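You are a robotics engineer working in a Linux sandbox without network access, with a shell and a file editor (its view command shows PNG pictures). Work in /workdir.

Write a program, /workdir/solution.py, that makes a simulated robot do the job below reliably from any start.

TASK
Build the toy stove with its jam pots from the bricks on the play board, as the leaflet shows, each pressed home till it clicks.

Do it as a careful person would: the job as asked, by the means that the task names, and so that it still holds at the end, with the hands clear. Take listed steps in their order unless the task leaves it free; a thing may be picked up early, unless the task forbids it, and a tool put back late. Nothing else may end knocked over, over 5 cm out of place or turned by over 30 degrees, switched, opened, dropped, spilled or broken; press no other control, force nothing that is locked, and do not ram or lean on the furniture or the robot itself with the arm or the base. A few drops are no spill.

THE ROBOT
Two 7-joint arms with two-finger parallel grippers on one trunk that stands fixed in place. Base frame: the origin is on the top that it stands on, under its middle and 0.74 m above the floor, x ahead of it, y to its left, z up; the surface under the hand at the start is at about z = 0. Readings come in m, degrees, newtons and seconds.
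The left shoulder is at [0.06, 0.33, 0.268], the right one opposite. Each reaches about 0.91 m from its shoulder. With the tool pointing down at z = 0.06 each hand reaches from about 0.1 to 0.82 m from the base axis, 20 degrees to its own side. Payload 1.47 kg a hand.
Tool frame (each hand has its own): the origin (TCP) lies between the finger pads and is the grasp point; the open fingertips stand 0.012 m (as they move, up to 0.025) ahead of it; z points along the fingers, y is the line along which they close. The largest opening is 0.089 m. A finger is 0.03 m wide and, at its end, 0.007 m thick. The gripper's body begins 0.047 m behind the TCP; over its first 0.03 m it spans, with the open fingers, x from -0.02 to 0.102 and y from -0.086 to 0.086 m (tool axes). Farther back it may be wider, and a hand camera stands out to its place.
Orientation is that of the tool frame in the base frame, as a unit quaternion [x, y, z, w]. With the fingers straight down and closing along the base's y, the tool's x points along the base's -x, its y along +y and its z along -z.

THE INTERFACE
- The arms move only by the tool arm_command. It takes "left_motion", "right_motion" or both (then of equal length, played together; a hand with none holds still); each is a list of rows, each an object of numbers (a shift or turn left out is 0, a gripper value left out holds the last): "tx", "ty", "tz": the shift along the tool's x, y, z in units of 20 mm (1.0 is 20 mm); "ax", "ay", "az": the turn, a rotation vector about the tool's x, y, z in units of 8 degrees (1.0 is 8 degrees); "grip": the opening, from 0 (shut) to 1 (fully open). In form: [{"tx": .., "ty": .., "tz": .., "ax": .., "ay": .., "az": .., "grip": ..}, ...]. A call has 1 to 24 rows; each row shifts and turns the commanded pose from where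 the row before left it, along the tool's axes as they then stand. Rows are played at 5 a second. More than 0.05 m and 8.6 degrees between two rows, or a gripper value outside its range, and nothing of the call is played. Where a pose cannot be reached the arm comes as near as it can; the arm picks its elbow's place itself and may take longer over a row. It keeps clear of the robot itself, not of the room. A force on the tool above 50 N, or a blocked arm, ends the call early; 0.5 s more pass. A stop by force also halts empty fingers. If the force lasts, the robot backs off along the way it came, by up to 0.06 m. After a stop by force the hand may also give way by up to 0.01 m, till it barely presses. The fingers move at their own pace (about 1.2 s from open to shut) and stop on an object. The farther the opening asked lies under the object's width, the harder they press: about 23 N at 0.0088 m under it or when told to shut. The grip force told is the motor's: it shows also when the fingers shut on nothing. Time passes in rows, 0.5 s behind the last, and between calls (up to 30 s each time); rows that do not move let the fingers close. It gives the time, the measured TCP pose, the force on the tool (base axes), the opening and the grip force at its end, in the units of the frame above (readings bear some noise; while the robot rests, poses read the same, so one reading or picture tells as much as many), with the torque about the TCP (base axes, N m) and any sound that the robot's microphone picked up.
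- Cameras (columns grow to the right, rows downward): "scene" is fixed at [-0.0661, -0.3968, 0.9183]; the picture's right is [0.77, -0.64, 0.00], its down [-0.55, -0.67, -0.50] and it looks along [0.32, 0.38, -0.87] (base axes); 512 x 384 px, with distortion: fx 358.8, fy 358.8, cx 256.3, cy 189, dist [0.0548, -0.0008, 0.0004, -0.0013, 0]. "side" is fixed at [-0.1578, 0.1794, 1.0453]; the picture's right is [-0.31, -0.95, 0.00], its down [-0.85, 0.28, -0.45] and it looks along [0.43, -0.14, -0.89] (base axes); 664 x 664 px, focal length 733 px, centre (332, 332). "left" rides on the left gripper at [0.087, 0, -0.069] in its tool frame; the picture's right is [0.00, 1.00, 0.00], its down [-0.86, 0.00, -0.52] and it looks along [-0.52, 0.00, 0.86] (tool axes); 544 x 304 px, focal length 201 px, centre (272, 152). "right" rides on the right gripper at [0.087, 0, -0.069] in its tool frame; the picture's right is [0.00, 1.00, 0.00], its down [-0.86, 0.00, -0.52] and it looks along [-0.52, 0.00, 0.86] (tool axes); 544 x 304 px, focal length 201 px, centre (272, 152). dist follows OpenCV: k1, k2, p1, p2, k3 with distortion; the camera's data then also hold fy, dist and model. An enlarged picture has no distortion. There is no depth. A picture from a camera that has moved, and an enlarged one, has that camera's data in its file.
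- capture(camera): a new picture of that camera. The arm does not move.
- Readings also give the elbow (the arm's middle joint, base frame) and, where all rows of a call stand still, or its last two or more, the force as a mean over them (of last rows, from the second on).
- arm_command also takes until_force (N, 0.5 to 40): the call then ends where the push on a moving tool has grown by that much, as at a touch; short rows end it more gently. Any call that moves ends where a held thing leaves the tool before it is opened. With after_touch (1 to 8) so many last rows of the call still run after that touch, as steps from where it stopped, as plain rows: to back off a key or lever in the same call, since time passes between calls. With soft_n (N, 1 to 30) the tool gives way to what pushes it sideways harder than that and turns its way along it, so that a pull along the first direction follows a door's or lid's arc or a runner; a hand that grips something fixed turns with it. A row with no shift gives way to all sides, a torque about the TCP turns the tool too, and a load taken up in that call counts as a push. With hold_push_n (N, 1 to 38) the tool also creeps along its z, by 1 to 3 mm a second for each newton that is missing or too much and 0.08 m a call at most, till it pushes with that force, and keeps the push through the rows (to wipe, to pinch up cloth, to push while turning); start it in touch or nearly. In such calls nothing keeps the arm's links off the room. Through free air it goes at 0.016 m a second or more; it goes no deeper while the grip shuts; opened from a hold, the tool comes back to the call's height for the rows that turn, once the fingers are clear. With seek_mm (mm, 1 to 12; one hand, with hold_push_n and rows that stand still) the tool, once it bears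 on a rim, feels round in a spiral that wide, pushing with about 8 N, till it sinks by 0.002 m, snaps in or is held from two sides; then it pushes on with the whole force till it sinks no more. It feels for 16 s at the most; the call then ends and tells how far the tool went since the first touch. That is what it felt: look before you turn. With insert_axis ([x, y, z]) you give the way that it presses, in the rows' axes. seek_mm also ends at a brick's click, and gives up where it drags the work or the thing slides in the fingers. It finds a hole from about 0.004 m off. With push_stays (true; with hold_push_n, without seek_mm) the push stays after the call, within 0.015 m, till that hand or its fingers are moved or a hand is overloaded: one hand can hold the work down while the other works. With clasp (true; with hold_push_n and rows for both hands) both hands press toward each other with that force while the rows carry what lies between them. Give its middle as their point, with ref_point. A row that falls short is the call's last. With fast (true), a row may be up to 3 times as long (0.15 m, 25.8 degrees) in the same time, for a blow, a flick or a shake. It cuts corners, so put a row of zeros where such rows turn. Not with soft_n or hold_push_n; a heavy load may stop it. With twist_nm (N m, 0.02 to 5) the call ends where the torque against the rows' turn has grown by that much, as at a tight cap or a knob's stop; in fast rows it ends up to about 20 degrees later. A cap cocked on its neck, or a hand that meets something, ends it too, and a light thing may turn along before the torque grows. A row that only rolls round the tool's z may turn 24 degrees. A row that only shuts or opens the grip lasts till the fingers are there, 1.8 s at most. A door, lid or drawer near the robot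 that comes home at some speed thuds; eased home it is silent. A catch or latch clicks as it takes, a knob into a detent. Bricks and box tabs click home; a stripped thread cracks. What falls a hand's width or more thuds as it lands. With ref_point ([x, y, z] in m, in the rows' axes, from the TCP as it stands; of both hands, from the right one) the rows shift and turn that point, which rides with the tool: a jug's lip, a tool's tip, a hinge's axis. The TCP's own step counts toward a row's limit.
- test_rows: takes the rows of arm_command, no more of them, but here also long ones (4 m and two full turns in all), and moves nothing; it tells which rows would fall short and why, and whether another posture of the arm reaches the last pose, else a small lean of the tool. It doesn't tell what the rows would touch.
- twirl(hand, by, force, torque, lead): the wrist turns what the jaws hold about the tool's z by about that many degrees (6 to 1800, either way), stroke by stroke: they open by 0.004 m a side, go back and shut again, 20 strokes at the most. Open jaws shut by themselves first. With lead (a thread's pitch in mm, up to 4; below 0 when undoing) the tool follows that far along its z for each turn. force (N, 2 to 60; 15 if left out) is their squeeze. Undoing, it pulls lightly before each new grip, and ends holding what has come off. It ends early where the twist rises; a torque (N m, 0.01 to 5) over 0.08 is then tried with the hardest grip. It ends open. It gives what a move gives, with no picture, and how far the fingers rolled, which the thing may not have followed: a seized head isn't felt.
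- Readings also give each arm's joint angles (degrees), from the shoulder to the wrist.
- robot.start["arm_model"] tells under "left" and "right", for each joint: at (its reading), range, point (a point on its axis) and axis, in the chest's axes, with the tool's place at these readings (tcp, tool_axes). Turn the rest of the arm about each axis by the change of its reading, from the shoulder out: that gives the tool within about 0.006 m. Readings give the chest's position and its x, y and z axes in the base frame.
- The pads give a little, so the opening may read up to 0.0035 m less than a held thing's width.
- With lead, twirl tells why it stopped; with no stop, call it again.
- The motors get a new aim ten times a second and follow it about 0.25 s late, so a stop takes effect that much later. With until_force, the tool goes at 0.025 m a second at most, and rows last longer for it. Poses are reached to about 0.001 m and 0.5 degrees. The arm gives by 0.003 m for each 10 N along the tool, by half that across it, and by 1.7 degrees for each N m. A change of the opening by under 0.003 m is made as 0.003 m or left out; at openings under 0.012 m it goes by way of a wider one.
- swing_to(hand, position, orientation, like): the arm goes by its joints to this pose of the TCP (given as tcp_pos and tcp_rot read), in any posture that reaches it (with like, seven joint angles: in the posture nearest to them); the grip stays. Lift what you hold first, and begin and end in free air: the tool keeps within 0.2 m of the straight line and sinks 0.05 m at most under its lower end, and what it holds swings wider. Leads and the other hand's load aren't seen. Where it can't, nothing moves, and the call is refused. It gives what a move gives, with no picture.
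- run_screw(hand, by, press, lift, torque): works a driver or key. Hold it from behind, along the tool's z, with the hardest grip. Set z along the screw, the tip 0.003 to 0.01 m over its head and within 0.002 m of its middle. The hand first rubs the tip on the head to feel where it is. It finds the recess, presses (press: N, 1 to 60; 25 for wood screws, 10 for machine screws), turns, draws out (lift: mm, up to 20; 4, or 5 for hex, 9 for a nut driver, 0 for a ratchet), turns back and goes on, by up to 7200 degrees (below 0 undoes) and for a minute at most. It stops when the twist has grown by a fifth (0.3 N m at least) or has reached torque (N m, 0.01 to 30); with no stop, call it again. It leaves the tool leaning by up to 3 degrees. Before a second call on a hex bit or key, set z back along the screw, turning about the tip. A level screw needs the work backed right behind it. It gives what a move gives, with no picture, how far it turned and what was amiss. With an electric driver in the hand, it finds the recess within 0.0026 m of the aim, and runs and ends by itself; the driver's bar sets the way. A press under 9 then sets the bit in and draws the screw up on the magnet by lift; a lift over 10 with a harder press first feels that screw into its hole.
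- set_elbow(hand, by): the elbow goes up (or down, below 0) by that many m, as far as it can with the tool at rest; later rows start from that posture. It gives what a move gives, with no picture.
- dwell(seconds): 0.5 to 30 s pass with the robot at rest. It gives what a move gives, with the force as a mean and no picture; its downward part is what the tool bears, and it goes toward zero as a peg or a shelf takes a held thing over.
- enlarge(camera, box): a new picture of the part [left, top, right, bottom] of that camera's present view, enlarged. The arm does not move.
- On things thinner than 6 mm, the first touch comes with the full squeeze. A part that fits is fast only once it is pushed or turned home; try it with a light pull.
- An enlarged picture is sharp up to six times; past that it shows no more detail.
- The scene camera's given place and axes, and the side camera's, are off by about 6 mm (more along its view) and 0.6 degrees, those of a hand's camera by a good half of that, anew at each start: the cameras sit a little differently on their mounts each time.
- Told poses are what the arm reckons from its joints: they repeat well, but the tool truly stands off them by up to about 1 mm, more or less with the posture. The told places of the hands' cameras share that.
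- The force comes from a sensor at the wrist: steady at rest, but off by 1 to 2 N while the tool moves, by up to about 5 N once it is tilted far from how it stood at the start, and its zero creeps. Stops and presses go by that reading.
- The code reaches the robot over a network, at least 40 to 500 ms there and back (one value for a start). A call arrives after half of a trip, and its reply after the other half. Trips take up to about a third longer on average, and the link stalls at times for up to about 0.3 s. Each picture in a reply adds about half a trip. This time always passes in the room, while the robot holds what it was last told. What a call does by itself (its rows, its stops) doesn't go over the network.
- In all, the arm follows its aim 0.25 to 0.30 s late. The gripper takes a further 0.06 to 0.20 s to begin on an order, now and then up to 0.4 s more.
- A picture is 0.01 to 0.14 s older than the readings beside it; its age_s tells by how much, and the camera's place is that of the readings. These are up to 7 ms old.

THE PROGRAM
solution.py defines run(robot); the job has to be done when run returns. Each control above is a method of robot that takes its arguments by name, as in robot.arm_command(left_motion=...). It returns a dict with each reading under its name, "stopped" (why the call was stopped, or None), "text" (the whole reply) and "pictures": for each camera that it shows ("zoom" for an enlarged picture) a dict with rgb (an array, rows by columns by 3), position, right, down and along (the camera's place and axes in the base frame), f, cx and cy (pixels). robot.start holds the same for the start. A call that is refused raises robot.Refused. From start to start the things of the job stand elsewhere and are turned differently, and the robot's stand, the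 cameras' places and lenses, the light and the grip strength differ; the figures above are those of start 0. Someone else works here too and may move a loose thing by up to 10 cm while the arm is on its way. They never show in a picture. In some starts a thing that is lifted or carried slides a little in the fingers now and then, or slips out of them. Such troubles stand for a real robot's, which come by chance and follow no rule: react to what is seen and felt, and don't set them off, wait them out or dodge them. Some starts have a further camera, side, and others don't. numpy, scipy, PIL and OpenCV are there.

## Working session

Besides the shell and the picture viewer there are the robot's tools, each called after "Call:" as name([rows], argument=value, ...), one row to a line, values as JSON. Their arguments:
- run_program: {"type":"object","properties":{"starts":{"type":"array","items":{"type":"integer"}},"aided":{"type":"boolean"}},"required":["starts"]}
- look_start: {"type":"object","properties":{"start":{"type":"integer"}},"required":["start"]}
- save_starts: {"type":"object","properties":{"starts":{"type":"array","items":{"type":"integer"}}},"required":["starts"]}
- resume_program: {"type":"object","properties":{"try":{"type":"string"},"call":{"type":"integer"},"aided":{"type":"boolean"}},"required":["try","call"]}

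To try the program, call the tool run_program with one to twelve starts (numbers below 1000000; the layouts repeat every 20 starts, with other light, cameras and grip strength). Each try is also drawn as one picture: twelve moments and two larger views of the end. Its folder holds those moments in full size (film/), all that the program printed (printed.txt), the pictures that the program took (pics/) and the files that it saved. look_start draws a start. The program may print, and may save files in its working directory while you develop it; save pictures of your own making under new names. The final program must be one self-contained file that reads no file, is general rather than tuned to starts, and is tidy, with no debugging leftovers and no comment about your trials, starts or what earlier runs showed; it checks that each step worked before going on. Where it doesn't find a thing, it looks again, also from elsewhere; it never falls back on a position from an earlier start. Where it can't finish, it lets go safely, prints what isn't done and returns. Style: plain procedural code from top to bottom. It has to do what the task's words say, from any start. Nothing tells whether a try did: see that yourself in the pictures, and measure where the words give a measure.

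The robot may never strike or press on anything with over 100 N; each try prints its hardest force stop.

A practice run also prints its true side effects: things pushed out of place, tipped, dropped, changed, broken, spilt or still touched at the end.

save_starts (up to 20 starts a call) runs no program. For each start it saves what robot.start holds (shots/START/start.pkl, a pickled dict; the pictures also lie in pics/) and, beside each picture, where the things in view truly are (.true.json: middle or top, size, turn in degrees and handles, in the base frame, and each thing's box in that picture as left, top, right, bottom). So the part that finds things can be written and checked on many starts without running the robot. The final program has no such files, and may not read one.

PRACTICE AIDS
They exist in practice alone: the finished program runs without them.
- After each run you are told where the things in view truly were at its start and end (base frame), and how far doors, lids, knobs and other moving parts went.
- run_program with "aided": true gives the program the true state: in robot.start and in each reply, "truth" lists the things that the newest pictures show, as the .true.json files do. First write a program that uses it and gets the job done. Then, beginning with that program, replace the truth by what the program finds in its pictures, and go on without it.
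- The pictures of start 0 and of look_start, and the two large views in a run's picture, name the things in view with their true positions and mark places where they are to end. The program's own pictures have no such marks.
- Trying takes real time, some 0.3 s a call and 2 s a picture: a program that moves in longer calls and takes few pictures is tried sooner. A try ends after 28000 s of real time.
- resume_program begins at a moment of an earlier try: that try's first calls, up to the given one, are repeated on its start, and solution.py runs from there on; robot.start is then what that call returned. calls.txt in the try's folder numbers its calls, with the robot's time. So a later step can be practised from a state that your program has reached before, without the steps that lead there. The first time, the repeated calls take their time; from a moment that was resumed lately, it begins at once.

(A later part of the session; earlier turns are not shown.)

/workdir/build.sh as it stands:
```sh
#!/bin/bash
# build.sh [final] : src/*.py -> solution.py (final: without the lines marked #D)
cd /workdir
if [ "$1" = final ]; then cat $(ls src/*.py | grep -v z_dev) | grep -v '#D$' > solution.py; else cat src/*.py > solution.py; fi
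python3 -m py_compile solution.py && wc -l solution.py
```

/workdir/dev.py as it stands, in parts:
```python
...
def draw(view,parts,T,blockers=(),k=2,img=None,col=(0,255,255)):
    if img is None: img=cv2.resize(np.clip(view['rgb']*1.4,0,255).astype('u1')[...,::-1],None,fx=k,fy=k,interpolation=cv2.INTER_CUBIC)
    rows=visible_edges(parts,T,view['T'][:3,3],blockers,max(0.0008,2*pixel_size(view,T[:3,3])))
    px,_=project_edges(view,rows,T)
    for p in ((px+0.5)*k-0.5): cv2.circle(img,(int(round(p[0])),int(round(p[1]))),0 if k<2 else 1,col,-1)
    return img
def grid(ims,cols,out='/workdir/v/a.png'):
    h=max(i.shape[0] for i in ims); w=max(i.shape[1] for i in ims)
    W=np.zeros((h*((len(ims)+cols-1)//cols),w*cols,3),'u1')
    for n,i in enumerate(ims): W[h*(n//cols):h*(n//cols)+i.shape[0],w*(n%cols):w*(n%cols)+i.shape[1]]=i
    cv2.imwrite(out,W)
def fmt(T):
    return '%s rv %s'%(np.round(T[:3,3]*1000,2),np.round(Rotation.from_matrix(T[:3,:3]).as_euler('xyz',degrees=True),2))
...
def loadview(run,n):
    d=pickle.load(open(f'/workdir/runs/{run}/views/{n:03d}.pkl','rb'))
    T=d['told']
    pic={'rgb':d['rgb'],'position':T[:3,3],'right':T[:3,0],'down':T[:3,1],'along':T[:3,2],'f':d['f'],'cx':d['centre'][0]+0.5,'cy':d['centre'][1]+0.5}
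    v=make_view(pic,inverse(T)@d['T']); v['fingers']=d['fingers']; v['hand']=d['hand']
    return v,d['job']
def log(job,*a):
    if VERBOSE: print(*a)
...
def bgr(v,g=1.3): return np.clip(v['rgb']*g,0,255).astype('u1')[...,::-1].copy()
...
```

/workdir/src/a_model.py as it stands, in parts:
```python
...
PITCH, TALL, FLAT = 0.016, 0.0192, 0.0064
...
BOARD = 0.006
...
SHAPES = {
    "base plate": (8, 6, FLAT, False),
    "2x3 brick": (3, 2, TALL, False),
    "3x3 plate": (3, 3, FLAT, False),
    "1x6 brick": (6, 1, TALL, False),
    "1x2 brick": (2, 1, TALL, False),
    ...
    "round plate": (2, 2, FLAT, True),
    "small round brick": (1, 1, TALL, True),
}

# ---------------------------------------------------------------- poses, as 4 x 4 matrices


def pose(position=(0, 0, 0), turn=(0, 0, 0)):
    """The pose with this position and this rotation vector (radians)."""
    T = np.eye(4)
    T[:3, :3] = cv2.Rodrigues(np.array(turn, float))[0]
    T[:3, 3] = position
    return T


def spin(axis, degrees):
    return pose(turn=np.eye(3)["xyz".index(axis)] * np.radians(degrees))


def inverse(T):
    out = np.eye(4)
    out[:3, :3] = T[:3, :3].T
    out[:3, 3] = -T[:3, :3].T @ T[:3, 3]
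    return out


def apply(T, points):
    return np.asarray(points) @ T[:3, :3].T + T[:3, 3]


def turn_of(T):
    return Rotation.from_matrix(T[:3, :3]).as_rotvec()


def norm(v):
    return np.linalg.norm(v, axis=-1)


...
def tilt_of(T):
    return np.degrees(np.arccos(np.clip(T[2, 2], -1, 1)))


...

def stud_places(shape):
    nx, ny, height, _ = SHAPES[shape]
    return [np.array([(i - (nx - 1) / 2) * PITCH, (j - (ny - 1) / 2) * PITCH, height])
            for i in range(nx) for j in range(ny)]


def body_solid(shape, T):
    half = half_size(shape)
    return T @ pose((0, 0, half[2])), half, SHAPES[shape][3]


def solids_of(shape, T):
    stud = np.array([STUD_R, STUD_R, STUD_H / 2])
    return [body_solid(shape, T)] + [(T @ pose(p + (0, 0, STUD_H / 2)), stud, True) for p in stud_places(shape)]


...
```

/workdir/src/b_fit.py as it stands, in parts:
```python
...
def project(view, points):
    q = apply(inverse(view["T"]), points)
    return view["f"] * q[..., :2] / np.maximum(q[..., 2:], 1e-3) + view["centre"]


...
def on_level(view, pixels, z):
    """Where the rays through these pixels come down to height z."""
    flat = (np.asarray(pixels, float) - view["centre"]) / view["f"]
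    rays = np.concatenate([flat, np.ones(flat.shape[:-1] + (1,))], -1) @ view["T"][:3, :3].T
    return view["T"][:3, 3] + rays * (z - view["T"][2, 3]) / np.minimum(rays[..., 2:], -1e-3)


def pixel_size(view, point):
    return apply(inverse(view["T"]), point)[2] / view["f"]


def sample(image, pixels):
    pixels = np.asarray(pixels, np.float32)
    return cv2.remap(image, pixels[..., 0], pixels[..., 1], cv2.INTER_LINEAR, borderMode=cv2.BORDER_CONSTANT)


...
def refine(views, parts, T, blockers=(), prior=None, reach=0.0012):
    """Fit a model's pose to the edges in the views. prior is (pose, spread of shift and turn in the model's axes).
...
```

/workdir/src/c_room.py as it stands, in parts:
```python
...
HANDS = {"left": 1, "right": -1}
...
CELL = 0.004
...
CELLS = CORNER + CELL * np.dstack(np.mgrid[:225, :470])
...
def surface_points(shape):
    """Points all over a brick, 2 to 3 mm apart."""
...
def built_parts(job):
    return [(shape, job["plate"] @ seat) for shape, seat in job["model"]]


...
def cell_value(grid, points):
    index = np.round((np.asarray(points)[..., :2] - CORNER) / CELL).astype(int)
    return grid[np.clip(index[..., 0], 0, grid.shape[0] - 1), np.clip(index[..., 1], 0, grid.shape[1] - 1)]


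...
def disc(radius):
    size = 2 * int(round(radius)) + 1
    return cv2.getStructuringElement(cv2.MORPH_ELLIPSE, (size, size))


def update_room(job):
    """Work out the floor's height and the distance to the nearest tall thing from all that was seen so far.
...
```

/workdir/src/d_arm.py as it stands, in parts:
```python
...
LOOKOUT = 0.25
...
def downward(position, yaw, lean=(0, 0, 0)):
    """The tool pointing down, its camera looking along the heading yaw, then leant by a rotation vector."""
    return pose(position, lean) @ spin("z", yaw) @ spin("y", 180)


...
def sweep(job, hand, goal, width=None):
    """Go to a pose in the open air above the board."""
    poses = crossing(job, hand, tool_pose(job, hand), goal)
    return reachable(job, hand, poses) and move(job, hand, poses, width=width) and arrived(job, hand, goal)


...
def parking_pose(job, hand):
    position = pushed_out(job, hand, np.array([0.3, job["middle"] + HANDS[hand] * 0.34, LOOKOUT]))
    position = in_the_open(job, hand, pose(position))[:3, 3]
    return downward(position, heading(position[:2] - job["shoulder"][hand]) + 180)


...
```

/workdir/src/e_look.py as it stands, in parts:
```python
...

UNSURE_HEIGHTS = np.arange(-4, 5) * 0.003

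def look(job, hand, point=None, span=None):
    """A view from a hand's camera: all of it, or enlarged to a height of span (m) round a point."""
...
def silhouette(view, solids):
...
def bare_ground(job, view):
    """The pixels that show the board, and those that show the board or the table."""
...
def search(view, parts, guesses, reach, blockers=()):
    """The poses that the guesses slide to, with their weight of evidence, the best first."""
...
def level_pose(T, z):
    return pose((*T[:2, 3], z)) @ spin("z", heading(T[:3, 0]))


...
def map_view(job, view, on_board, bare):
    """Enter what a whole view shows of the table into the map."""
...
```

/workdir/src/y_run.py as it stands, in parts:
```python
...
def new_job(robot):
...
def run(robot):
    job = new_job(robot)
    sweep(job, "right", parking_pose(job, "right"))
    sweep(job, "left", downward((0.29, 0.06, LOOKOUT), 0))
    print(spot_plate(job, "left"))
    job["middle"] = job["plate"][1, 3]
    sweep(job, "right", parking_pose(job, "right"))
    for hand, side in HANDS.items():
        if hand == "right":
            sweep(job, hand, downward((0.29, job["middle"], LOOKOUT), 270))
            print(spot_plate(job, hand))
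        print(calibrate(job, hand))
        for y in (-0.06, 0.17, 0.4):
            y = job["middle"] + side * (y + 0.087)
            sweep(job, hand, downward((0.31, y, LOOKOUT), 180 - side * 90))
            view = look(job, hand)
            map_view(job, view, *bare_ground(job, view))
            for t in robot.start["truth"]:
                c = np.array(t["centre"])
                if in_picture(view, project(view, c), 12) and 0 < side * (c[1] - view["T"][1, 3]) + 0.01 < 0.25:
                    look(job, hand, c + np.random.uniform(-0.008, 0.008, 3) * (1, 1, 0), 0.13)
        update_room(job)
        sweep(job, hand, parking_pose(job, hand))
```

```bash
cd /workdir && sed -i 's/UNSURE_HEIGHTS = np.arange(-4, 5) \* 0.003/UNSURE_HEIGHTS = np.arange(-5, 6) * 0.003/' src/e_look.py && python3 - <<'E'
s=open('/workdir/src/a_model.py').read()
s=s.replace('''    "small round brick": (1, 1, TALL, True),
}
''','''    "small round brick": (1, 1, TALL, True),
}

# The leaflet's steps: colour, shape, first column from the left, first row from the front,
# height above the base plate's top, and the turn of the brick's long side against the plate's.
HOB = 2 * TALL + FLAT
STEPS = (
    ("black", "2x3 brick", 3, 1, 0, 90),
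    ("white", "2x3 brick", 1, 1, 0, 90),
    ("white", "2x3 brick", 5, 1, 0, 90),
    ("orange", "2x3 brick", 3, 1, TALL, 90),
    ("white", "2x3 brick", 1, 1, TALL, 90),
    ("white", "2x3 brick", 5, 1, TALL, 90),
    ("grey", "3x3 plate", 1, 1, 2 * TALL, 0),
    ("grey", "3x3 plate", 4, 1, 2 * TALL, 0),
    ("white", "1x6 brick", 1, 3, HOB, 0),
    ("purple", "round brick", 1, 1, HOB, 0),
    ("blue", "round brick", 5, 1, HOB, 0),
    ("red", "round plate", 1, 1, HOB + TALL, 0),
    ("blue", "round brick", 5, 1, HOB + TALL, 0),
    ("yellow", "1x2 brick", 3, 3, HOB + TALL, 0),
    ("black", "round plate", 5, 1, HOB + 2 * TALL, 0),
    ("red", "small round brick", 7, 0, 0, 0),
)
''')
s=s.replace('''def stud_places(shape):''','''def seat_of(step):
    """Where a step's brick belongs, in the base plate's axes."""
    _, shape, column, row, height, turn = step
    wide, deep = SHAPES[shape][1::-1] if turn else SHAPES[shape][:2]
    return pose(((column + wide / 2 - 4) * PITCH, (row + deep / 2 - 3) * PITCH, FLAT + height)) @ spin("z", turn)


def symmetry(shape):
    """The least turn, in degrees, that leaves a brick as it was."""
    nx, ny = SHAPES[shape][:2]
    return 180 if nx != ny else 90 if nx > 1 else 15


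def middle_of(shape, T):
    return apply(T, (0, 0, SHAPES[shape][2] / 2))


def stud_places(shape):''')
open('/workdir/src/a_model.py','w').write(s)
E
cat > src/f_find.py <<'E'


# ---------------------------------------------------------------- finding the loose bricks


def alone(shape):
    return [(shape, np.eye(4))]


def colour_of(job, view, shape, T, blockers):
    """Which of the colours that this shape comes in the brick has. Glare only adds white, so its darker parts tell."""
    choices = sorted({step[0] for step in STEPS if step[1] == shape})
    margin = disc(0.001 / pixel_size(view, T[:3, 3]))
    mask = cv2.erode(silhouette(view, [body_solid(shape, T)]), margin) > silhouette(view, blockers)
    if len(choices) == 1 or not mask.any():
        return choices[0]
    board, table = job["tones"][view["hand"]]
    warmth, greenness, light = (view["tone"][mask] - (board + table) / 2).T
    log(job, "    colour", shape, np.round([np.percentile(warmth, (20, 80)), np.percentile(greenness, (20, 80)), np.percentile(light, (15, 50))], 2).ravel())  #D
    if "purple" in choices:
        vivid = warmth <= np.median(warmth)
        return "purple" if np.median(greenness[vivid] / np.minimum(warmth[vivid], -0.01)) > 0.45 else "blue"
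    if np.percentile(warmth, 80) > 0.45:
        return "orange" if "orange" in choices else "red"
    return "white" if "white" in choices and np.percentile(light, 15) > -0.85 else "black"


def outline_misfit(view, bare, shape, T, others):
    """The share of a brick's outline that shows bare ground, and the share just round it that shows something else."""
    size = pixel_size(view, T[:3, 3])
    inside, free = silhouette(view, solids_of(shape, T)), cv2.dilate(silhouette(view, others), disc(0.003 / size)) == 0
    within = (cv2.erode(inside, disc(0.0015 / size)) > 0) & free
    beyond = (cv2.dilate(inside, disc(0.008 / size)) > cv2.dilate(inside, disc(0.003 / size))) & free
    return (bare & within).sum() / (within.sum() + 1), (~bare & beyond).sum() / (beyond.sum() + 1)


def resting(shape, middle, floor, turn):
    """The brick in this orientation, lying on the floor with its middle over this point."""
    depth = -apply(turn, surface_points(shape) - (0, 0, SHAPES[shape][2] / 2))[:, 2].min()
    return pose((*middle[:2], floor + depth)) @ turn @ pose((0, 0, -SHAPES[shape][2] / 2))


def upright_turns(shape):
    step = 15 if SHAPES[shape][0] < 3 else 10 if SHAPES[shape][0] < 6 else 5
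    return [spin("z", yaw) for yaw in range(0, symmetry(shape), step)]


def fallen_turns(shape):
    sides = [spin("x", 90)] + ([spin("y", 90)] if shape in ("2x3 brick", "1x2 brick") else [])
    step = 10 if SHAPES[shape][0] < 6 else 5
    turns = [spin("z", yaw) @ side for side in sides for yaw in range(0, 360, step)] if SHAPES[shape][2] == TALL else []
    return turns + [turn @ spin("x", 180) for turn in upright_turns(shape)]


def best_fit(job, view, bare, shape, guesses, reach, others):
    """The best of these guesses once it is fitted, as a brick with its merit."""
    blockers, parts = view["fingers"], alone(shape)
    T = search(view, parts, guesses, reach, blockers)[0][1]
    for _ in range(2):
        T, quality = refine([view], parts, T, blockers, (T, (0.004, 0.004, 0.002, 0.15, 0.15, 0.15)), 0.0016)
    holes, spill = outline_misfit(view, bare, shape, T, others + blockers)
    return {"shape": shape, "T": T, "quality": quality, "holes": holes, "merit": quality - holes - 0.6 * spill}


def identify(job, view, spot, shapes, reach=0.02):
    """The brick, of one of these shapes, that lies near a spot; None if none fits."""
    bare, floor = bare_ground(job, view)[1], float(cell_value(job["floor"], spot))
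    others = [body_solid(shape, T) for shape, T in built_parts(job)]
    others += [body_solid(brick["shape"], brick["T"]) for brick in job["loose"]
               if norm(middle_of(brick["shape"], brick["T"])[:2] - spot[:2]) > 0.02]

    def guesses(shape, turns):
        return [resting(shape, spot, floor, turn) for turn in turns]

    def leaning(fit):
        middle = middle_of(fit["shape"], fit["T"])
        level = pose(turn=turn_of(level_pose(fit["T"], 0)))
        return [resting(fit["shape"], middle, 0, pose(turn=np.radians(lean) * np.array([np.cos(way), np.sin(way), 0]))
                        @ level @ spin("z", yaw))
                for lean in (9, 18) for way in np.arange(8) * np.pi / 4 for yaw in (-6, 0, 6)]

    fits = [best_fit(job, view, bare, shape, guesses(shape, upright_turns(shape)), reach, others) for shape in shapes]
    fits.sort(key=lambda fit: -fit["merit"])
    if fits[0]["merit"] < 0.7:
        fits += [best_fit(job, view, bare, fit["shape"], leaning(fit), 0.008, others) for fit in fits[:2]]
    if max(fit["merit"] for fit in fits) < 0.55:
        fits += [best_fit(job, view, bare, shape, guesses(shape, fallen_turns(shape)), reach, others) for shape in shapes]
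    fits.sort(key=lambda fit: -fit["merit"])
    log(job, "  identify", np.round(spot * 1000), *["| %s m%.2f q%.2f h%.2f t%.0f" % (f["shape"], f["merit"], f["quality"], f["holes"], tilt_of(f["T"])) for f in fits[:3]])  #D
    best = fits[0]
    if best["merit"] < 0.3 or best["quality"] < 0.5 or best["holes"] > 0.25:
        return None
    return dict(best, colour=colour_of(job, view, best["shape"], best["T"], view["fingers"]))


def remember(job, brick):
    """Enter a brick, in place of any that was thought to lie there."""
    middle = middle_of(brick["shape"], brick["T"])
    job["loose"] = [other for other in job["loose"] if norm(middle_of(other["shape"], other["T"]) - middle) > 0.014] + [brick]
    log(job, "  found", brick["colour"], brick["shape"], fmt(brick["T"]))  #D


def glance(job, hand):
    """Take a whole view, bring the map and the list of bricks up to date, and look closely at what is new."""
    wide = look(job, hand)
    on_board, bare = bare_ground(job, wide)
    seen, free = map_view(job, wide, on_board, bare)
    job["loose"] = [brick for brick in job["loose"]
                    if outline_misfit(wide, bare, brick["shape"], brick["T"], wide["fingers"])[0] < 0.4]
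    update_room(job)
    eye = wide["T"][:3, 3]
    pixels = project(wide, np.dstack([CELLS, np.full(seen.shape, BOARD / 2)]))
    large = cv2.dilate(cv2.morphologyEx(np.uint8(~free), cv2.MORPH_OPEN, disc(0.042 / CELL)), disc(0.01 / CELL))
    new = seen & ~free & (large == 0) & (norm(CELLS - eye[:2]) < 1.3 * eye[2])
    for _ in range(24):
        parts = built_parts(job) + [(brick["shape"], brick["T"]) for brick in job["loose"]]
        known = cv2.dilate(silhouette(wide, [solid for part in parts for solid in solids_of(*part)]), disc(3))
        new &= sample(known, pixels) == 0
        labels, count = ndimage.label(cv2.morphologyEx(np.uint8(new), cv2.MORPH_OPEN, np.ones((3, 3))))
        if not count:
            break
        patch = labels == 1 + np.bincount(labels.ravel())[1:].argmax()
        spot = on_level(wide, pixels[patch].mean(0), 0.014)
        shapes = [shape for shape in SHAPES if shape in {step[1] for step in STEPS[len(job["model"]) - 1:]}]
        brick = identify(job, look(job, hand, spot, 0.13), spot, shapes, 0.012 + 0.3 * np.ptp(CELLS[patch], axis=0).max())
        if brick:
            remember(job, brick)
        if not brick or brick["merit"] < 0.4 or patch.sum() * CELL ** 2 < 0.002:
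            new &= ~patch
        else:
            new &= norm(CELLS - CELLS[patch].mean(0)) > 0.008
    update_room(job)


def missing(job):
    """The kinds of brick that are still to be built in but whose place isn't known."""
    wanted = [step[:2] for step in STEPS[len(job["model"]) - 1:]]
    for brick in job["loose"]:
        if (brick["colour"], brick["shape"]) in wanted:
            wanted.remove((brick["colour"], brick["shape"]))
    return wanted


def survey(job, hand):
    """Look over this hand's side of the table from a row of places above the board."""
    for distance in (0.03, 0.25, 0.47):
        place = np.array([0.31, job["middle"] + HANDS[hand] * distance, LOOKOUT])
        if sweep(job, hand, downward(place, 180 - HANDS[hand] * 90)):
            glance(job, hand)
    sweep(job, hand, parking_pose(job, hand))
E
python3 - <<'E'
s=open('/workdir/src/y_run.py').read()
s=s[:s.index('        for y in (-0.06, 0.17, 0.4):')]+'''        survey(job, hand)
    print(missing(job), len(job["loose"]))
    pickle.dump({k: v for k, v in job.items() if k != "robot"}, open("job.pkl", "wb"))
'''
open('/workdir/src/y_run.py','w').write(s)
E
cat > t1.py <<'E'
from dev import *
import pickle
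run='008_start13'
st=pickle.load(open('shots/13/start.pkl','rb'))
class R: start=st
job=new_job(R)
v,j=loadview(run,7); job.update(j); map_view(job,v,*bare_ground(job,v))
v,j=loadview(run,13); map_view(job,v,*bare_ground(job,v)); update_room(job)
TR=json.load(open('truth.json'))['13']
ims=[]
for n in [8,9,10,11,12,14,15,16,17,18,19,21,22]:
    v,j=loadview(run,n); t=time.time()
    spot=on_level(v,v['size']/2,0.014)
    c=min(TR,key=lambda t:norm(np.array(t['centre'][:2])-spot[:2])); spot=np.array(c['centre'])+(0.004,-0.005,0)
    b=identify(job,v,spot,list(SHAPES)[1:])
    print(n,c['name'],c['yaw'],c['tilt'],'->',b and (b['colour'],b['shape'],fmt(b['T'])),'%.1f s'%(time.time()-t))
    im=bgr(v,1); im[~bare_ground(job,v)[1]]//=np.array([1,1,1],'u1')
    if b: im=draw(v,alone(b['shape']),b['T'],k=1,img=im)
    m=np.uint8(bare_ground(job,v)[1]); im[cv2.morphologyEx(m,cv2.MORPH_GRADIENT,np.ones((2,2)))>0]=(255,0,255)
    ims.append(im)
grid(ims,4)
E
python3 t1.py
```

```text
  identify [282. 254.  11.] | 1x6 brick m0.47 q0.47 h0.00 t3 | round plate m0.47 q0.47 h0.00 t0 | 1x6 brick m0.47 q0.47 h0.00 t9
8 green base plate -88.0 0 -> None 3.8 s
  identify [134. 424.  12.] | 2x3 brick m0.80 q0.80 h0.00 t0 | 1x2 brick m0.48 q0.65 h0.00 t0 | round brick m0.32 q0.57 h0.00 t1
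    colour 2x3 brick [ 0.    0.33 -0.07  0.03 -1.96 -1.6 ]
9 black two-by-three brick 87.0 0 -> ('black', '2x3 brick', '[130.99 431.59  -1.51] rv [-0.06 -0.26 86.62]') 0.9 s
  identify [485. 185.  18.] | 2x3 brick m0.90 q0.90 h0.00 t0 | round brick m0.39 q0.64 h0.00 t1 | 1x2 brick m0.37 q0.69 h0.00 t0
    colour 2x3 brick [ 0.92  2.18 -0.12  0.32 -0.88 -0.66]
10 orange two-by-three brick 62.0 0 -> ('orange', '2x3 brick', '[482.25 187.07   3.68] rv [-0.16 -0.07 61.88]') 0.9 s
  identify [431. 269.  11.] | 3x3 plate m0.84 q0.85 h0.01 t1 | round plate m0.34 q0.62 h0.00 t1 | 1x2 brick m0.32 q0.57 h0.00 t4
11 dark grey three-by-three building plate -77.0 0 -> ('grey', '3x3 plate', '[428.56 272.05   4.77] rv [ 0.8  -0.23 12.86]') 0.9 s
  identify [364. 399.  18.] | 1x2 brick m0.81 q0.82 h0.01 t1 | small round brick m0.33 q0.48 h0.01 t1 | round plate m0.21 q0.36 h0.15 t2
12 yellow one-by-two brick -28.0 0 -> ('yellow', '1x2 brick', '[363.39 404.6    3.23] rv [ -0.82   0.08 151.44]') 0.9 s
  identify [134. 424.  12.] | 2x3 brick m0.81 q0.83 h0.01 t1 | round brick m0.44 q0.59 h0.00 t2 | 1x2 brick m0.29 q0.59 h0.03 t1
    colour 2x3 brick [-0.07  0.23 -0.05  0.01 -1.47 -1.24]
14 black two-by-three brick 87.0 0 -> ('black', '2x3 brick', '[128.63 429.58  -1.48] rv [ 0.67 -0.26 86.64]') 0.9 s
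  identify [135. 634.  12.] | 2x3 brick m0.52 q0.85 h0.32 t0 | 2x3 brick m0.52 q0.85 h0.32 t0 | 2x3 brick m0.50 q0.81 h0.31 t180
15 white two-by-three brick -157.0 0 -> None 3.6 s
  identify [159. 551.  12.] | 2x3 brick m0.66 q0.88 h0.23 t1 | 2x3 brick m0.66 q0.88 h0.23 t1 | round plate m0.48 q0.64 h0.02 t3
    colour 2x3 brick [-0.05  0.17 -0.04 -0.01 -0.36  0.1 ]
16 white two-by-three brick -126.0 0 -> ('white', '2x3 brick', '[156.88 556.43   0.8 ] rv [ 0.7  -0.15 53.21]') 1.4 s
  identify [525. 440.  15.] | 2x3 brick m0.74 q0.87 h0.01 t12 | round brick m0.42 q0.64 h0.00 t12 | 1x2 brick m0.19 q0.56 h0.02 t4
    colour 2x3 brick [-0.05 -0.02 -0.03 -0.02  0.01  0.12]
17 white two-by-three brick -72.0 12 -> ('white', '2x3 brick', '[519.06 441.23   2.74] rv [ 11.84  -0.49 107.3 ]') 0.9 s
  identify [229. 477.  18.] | round brick m0.81 q0.81 h0.00 t1 | round plate m0.72 q0.72 h0.00 t1 | 1x2 brick m0.34 q0.52 h0.05 t2
    colour round brick [-0.99 -0.67 -0.18 -0.15 -0.79 -0.64]
18 blue round brick -117.0 0 -> ('blue', 'round brick', '[226.23 482.25   4.4 ] rv [-0.21 -0.93 61.95]') 0.9 s
  identify [402. 654.  12.] | round brick m0.72 q0.72 h0.00 t1 | round plate m0.49 q0.61 h0.00 t1 | 1x2 brick m0.37 q0.52 h0.04 t3
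    colour round brick [-1.38 -0.76 -0.19 -0.1  -1.41 -1.23]
19 blue round brick -92.0 0 -> ('blue', 'round brick', '[402.12 659.58  -3.99] rv [ 0.75  0.11 -2.81]') 0.8 s
  identify [317. 665.  12.] | 2x3 brick m0.88 q0.88 h0.00 t1 | round brick m0.59 q0.77 h0.00 t4 | round plate m0.51 q0.70 h0.00 t7
    colour 2x3 brick [-0.04 -0.02 -0.04 -0.03 -0.04  0.07]
21 white two-by-three brick -101.0 0 -> ('white', '2x3 brick', '[313.34 668.53   0.87] rv [ 0.  -1.4 78.3]') 0.8 s
  identify [402. 654.  12.] | round brick m0.78 q0.78 h0.00 t2 | round plate m0.71 q0.71 h0.00 t3 | 1x2 brick m0.36 q0.55 h0.05 t3
    colour round brick [-1.3  -0.92 -0.16 -0.11 -1.16 -0.96]
22 blue round brick -92.0 0 -> ('blue', 'round brick', '[399.23 656.69  -2.87] rv [ 2.03  0.07 -2.69]') 0.9 s
```

View /workdir/v/a.png

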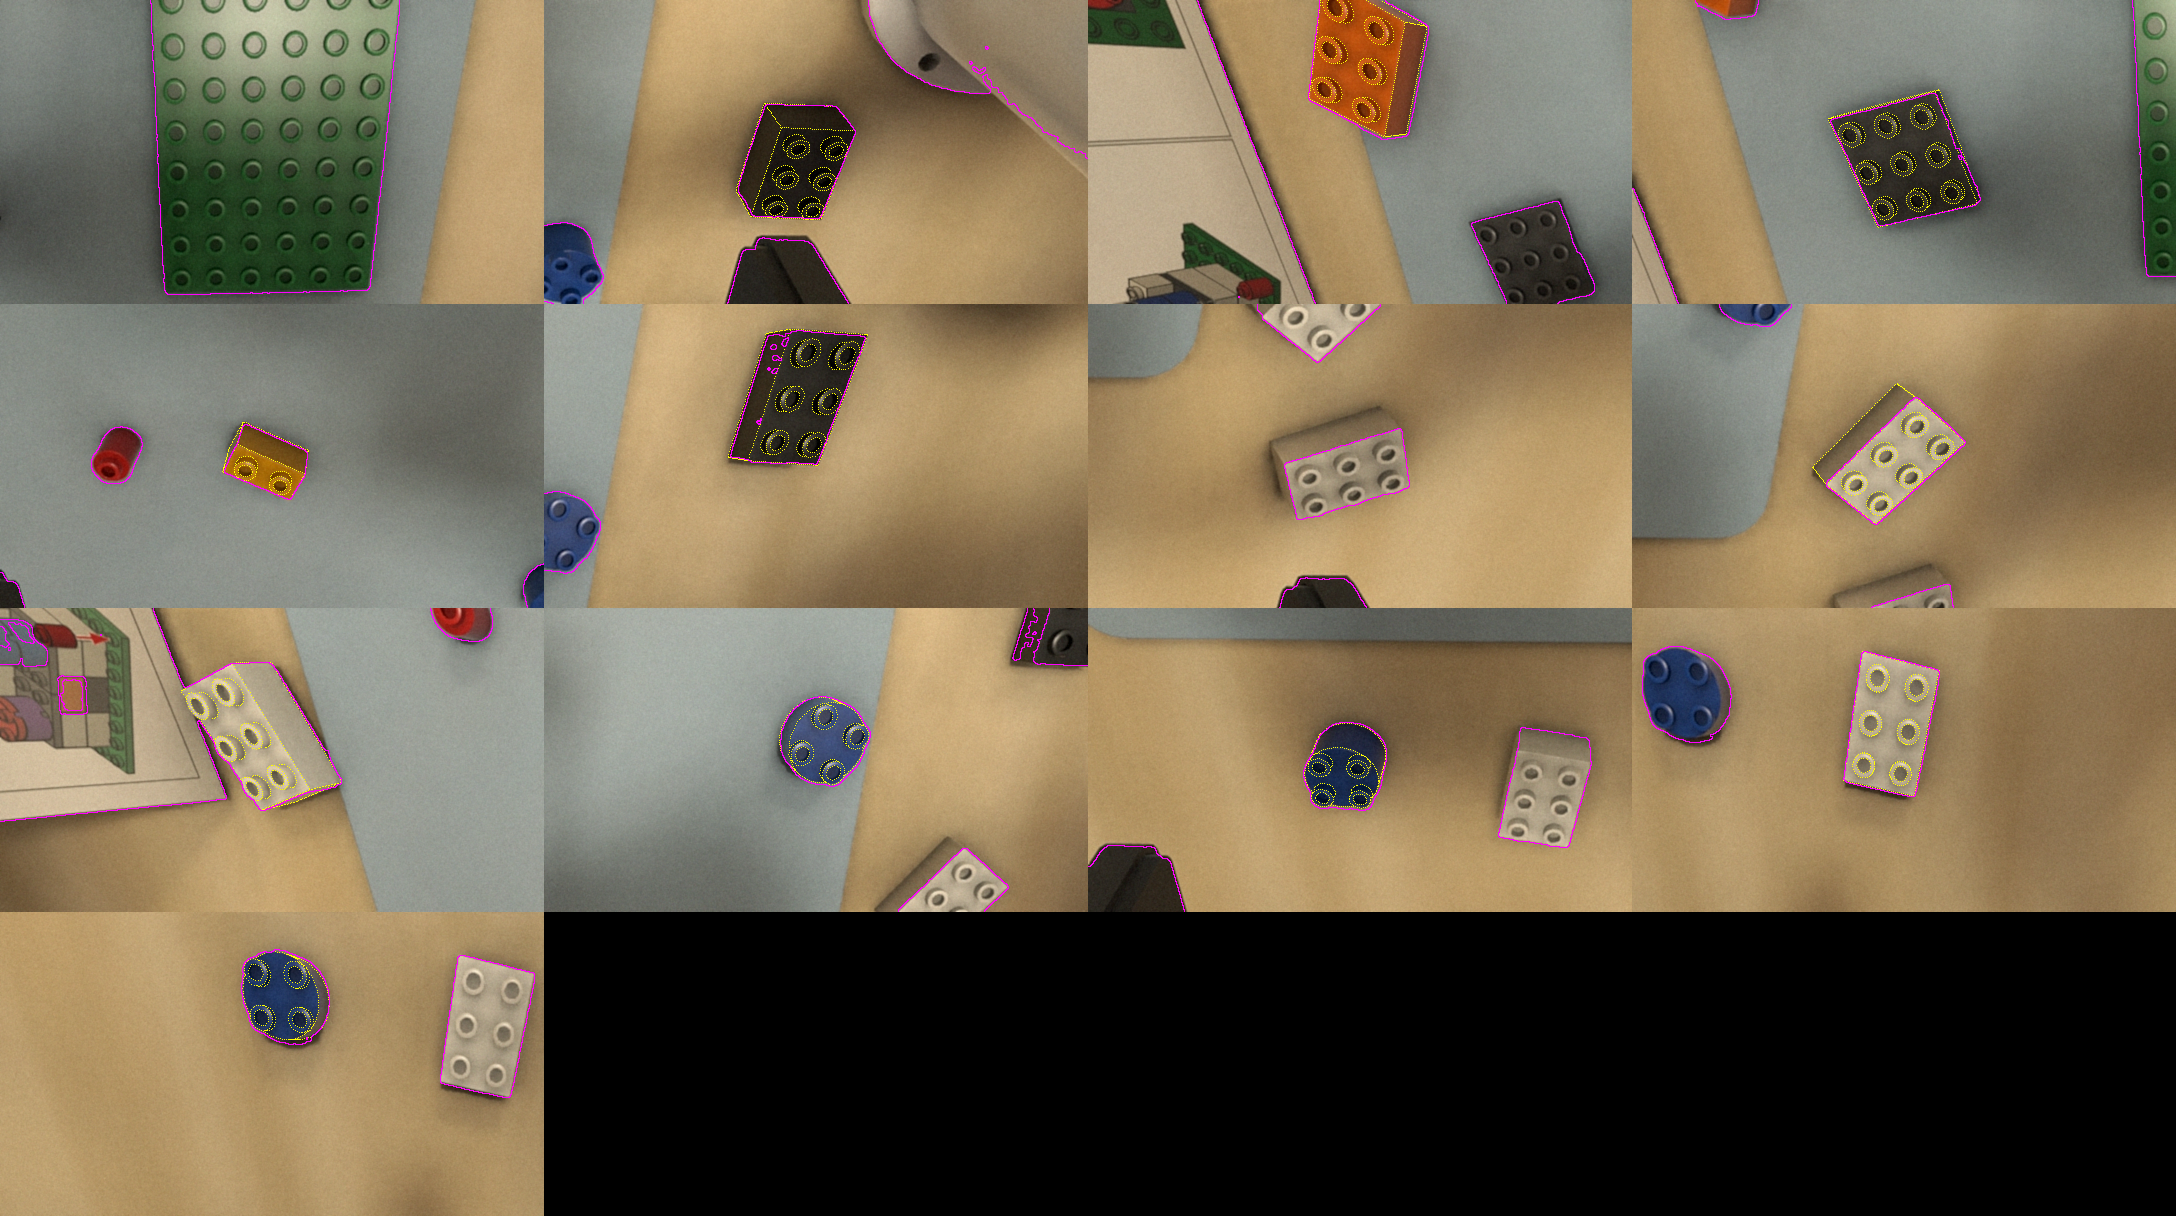

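```bash
cd /workdir && python3 - <<'E'
s=open('/workdir/src/f_find.py').read()
old=s[s.index('def colour_of'):s.index('def resting')]
new='''def colour_of(job, view, shape, T, blockers):
    """Which of the colours that this shape comes in the brick has; None if it has none of them."""
    margin = disc(0.001 / pixel_size(view, T[:3, 3]))
    mask = cv2.erode(silhouette(view, [body_solid(shape, T)]), margin) > silhouette(view, blockers)
    if not mask.any():
        return None
    board, table = job["tones"][view["hand"]]
    warmth, greenness, light = (view["tone"][mask] - (board + table) / 2).T
    job["tone log"] = np.round([np.percentile(warmth, (20, 50, 80)), np.percentile(greenness, (20, 50, 80)), np.percentile(light, (15, 50, 85))], 2).ravel()  #D
    if np.percentile(warmth, 80) > 0.5:
        likely = ["yellow", "orange", "red"]
    elif np.median(warmth) < -0.2 or np.median(greenness) < -0.15:
        likely = ["purple" if np.median(greenness) < 0.45 * np.median(warmth) else "blue"]
    else:
        likely = ["white", "grey", "black"] if np.percentile(light, 15) > -0.85 else ["black", "grey", "white"]
    return next((colour for colour in likely if (colour, shape) in [step[:2] for step in STEPS]), None)


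def outline_misfit(view, bare, shape, T, others):
    """The share of a brick's upper face that shows bare ground, and the share just round the brick that doesn't."""
    size, (centre, half, is_round) = pixel_size(view, T[:3, 3]), body_solid(shape, T)
    inside, free = silhouette(view, solids_of(shape, T)), cv2.dilate(silhouette(view, others), disc(0.003 / size)) == 0
    axis = np.abs(T[2, :3]).argmax()
    lifted = pose(T[:3, axis] * np.sign(T[2, axis]) * 1.8 * half[axis]) @ centre
    upper = inside & silhouette(view, [(lifted, half, is_round)])
    within = (cv2.erode(upper, disc(0.0015 / size)) > 0) & free
    beyond = (cv2.dilate(inside, disc(0.008 / size)) > cv2.dilate(inside, disc(0.003 / size))) & free
    return (bare & within).sum() / (within.sum() + 1), (~bare & beyond).sum() / (beyond.sum() + 1)


'''
s=s.replace(old,new)
s=s.replace('''    return {"shape": shape, "T": T, "quality": quality, "holes": holes, "merit": quality - holes - 0.6 * spill}
''','''    colour = colour_of(job, view, shape, T, blockers)
    return {"colour": colour, "shape": shape, "T": T, "quality": quality, "holes": holes,
            "tone": job.get("tone log"),  #D
            "merit": quality - holes - 0.6 * spill - (colour is None)}
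''')
s=s.replace('''    if best["merit"] < 0.3 or best["quality"] < 0.5 or best["holes"] > 0.25:
        return None
    return dict(best, colour=colour_of(job, view, best["shape"], best["T"], view["fingers"]))
''','''    return best if best["merit"] > 0.35 and best["quality"] > 0.5 and best["holes"] < 0.25 else None
''')
s=s.replace('''brick["shape"], fmt(brick["T"]))  #D''','''brick["shape"], fmt(brick["T"]), brick.get("tone"))  #D''')
open('/workdir/src/f_find.py','w').write(s)
E
python3 t1.py | grep -v identify; ./build.sh
```

```text
8 green base plate -88.0 0 -> None 3.8 s
9 black two-by-three brick 87.0 0 -> ('black', '2x3 brick', '[130.99 431.59  -1.51] rv [-0.06 -0.26 86.62]') 0.9 s
10 orange two-by-three brick 62.0 0 -> ('orange', '2x3 brick', '[482.25 187.07   3.68] rv [-0.16 -0.07 61.88]') 0.9 s
11 dark grey three-by-three building plate -77.0 0 -> ('grey', '3x3 plate', '[428.56 272.05   4.77] rv [ 0.8  -0.23 12.86]') 0.9 s
12 yellow one-by-two brick -28.0 0 -> ('yellow', '1x2 brick', '[363.39 404.6    3.23] rv [ -0.82   0.08 151.44]') 0.8 s
14 black two-by-three brick 87.0 0 -> ('black', '2x3 brick', '[128.63 429.58  -1.48] rv [ 0.67 -0.26 86.64]') 0.9 s
15 white two-by-three brick -157.0 0 -> ('white', '2x3 brick', '[133.65 639.43   1.34] rv [ 0.47  0.08 22.09]') 0.8 s
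16 white two-by-three brick -126.0 0 -> ('white', '2x3 brick', '[156.88 556.43   0.8 ] rv [ 0.7  -0.15 53.21]') 0.9 s
17 white two-by-three brick -72.0 12 -> ('white', '2x3 brick', '[519.06 441.23   2.74] rv [ 11.84  -0.49 107.3 ]') 0.9 s
18 blue round brick -117.0 0 -> ('blue', 'round brick', '[226.23 482.25   4.4 ] rv [-0.21 -0.93 61.95]') 0.9 s
19 blue round brick -92.0 0 -> ('blue', 'round brick', '[402.12 659.58  -3.99] rv [ 0.75  0.11 -2.81]') 0.9 s
21 white two-by-three brick -101.0 0 -> ('white', '2x3 brick', '[313.34 668.53   0.87] rv [ 0.  -1.4 78.3]') 1.0 s
22 blue round brick -92.0 0 -> ('blue', 'round brick', '[399.23 656.69  -2.87] rv [ 2.03  0.07 -2.69]') 0.9 s
1033 solution.py
```

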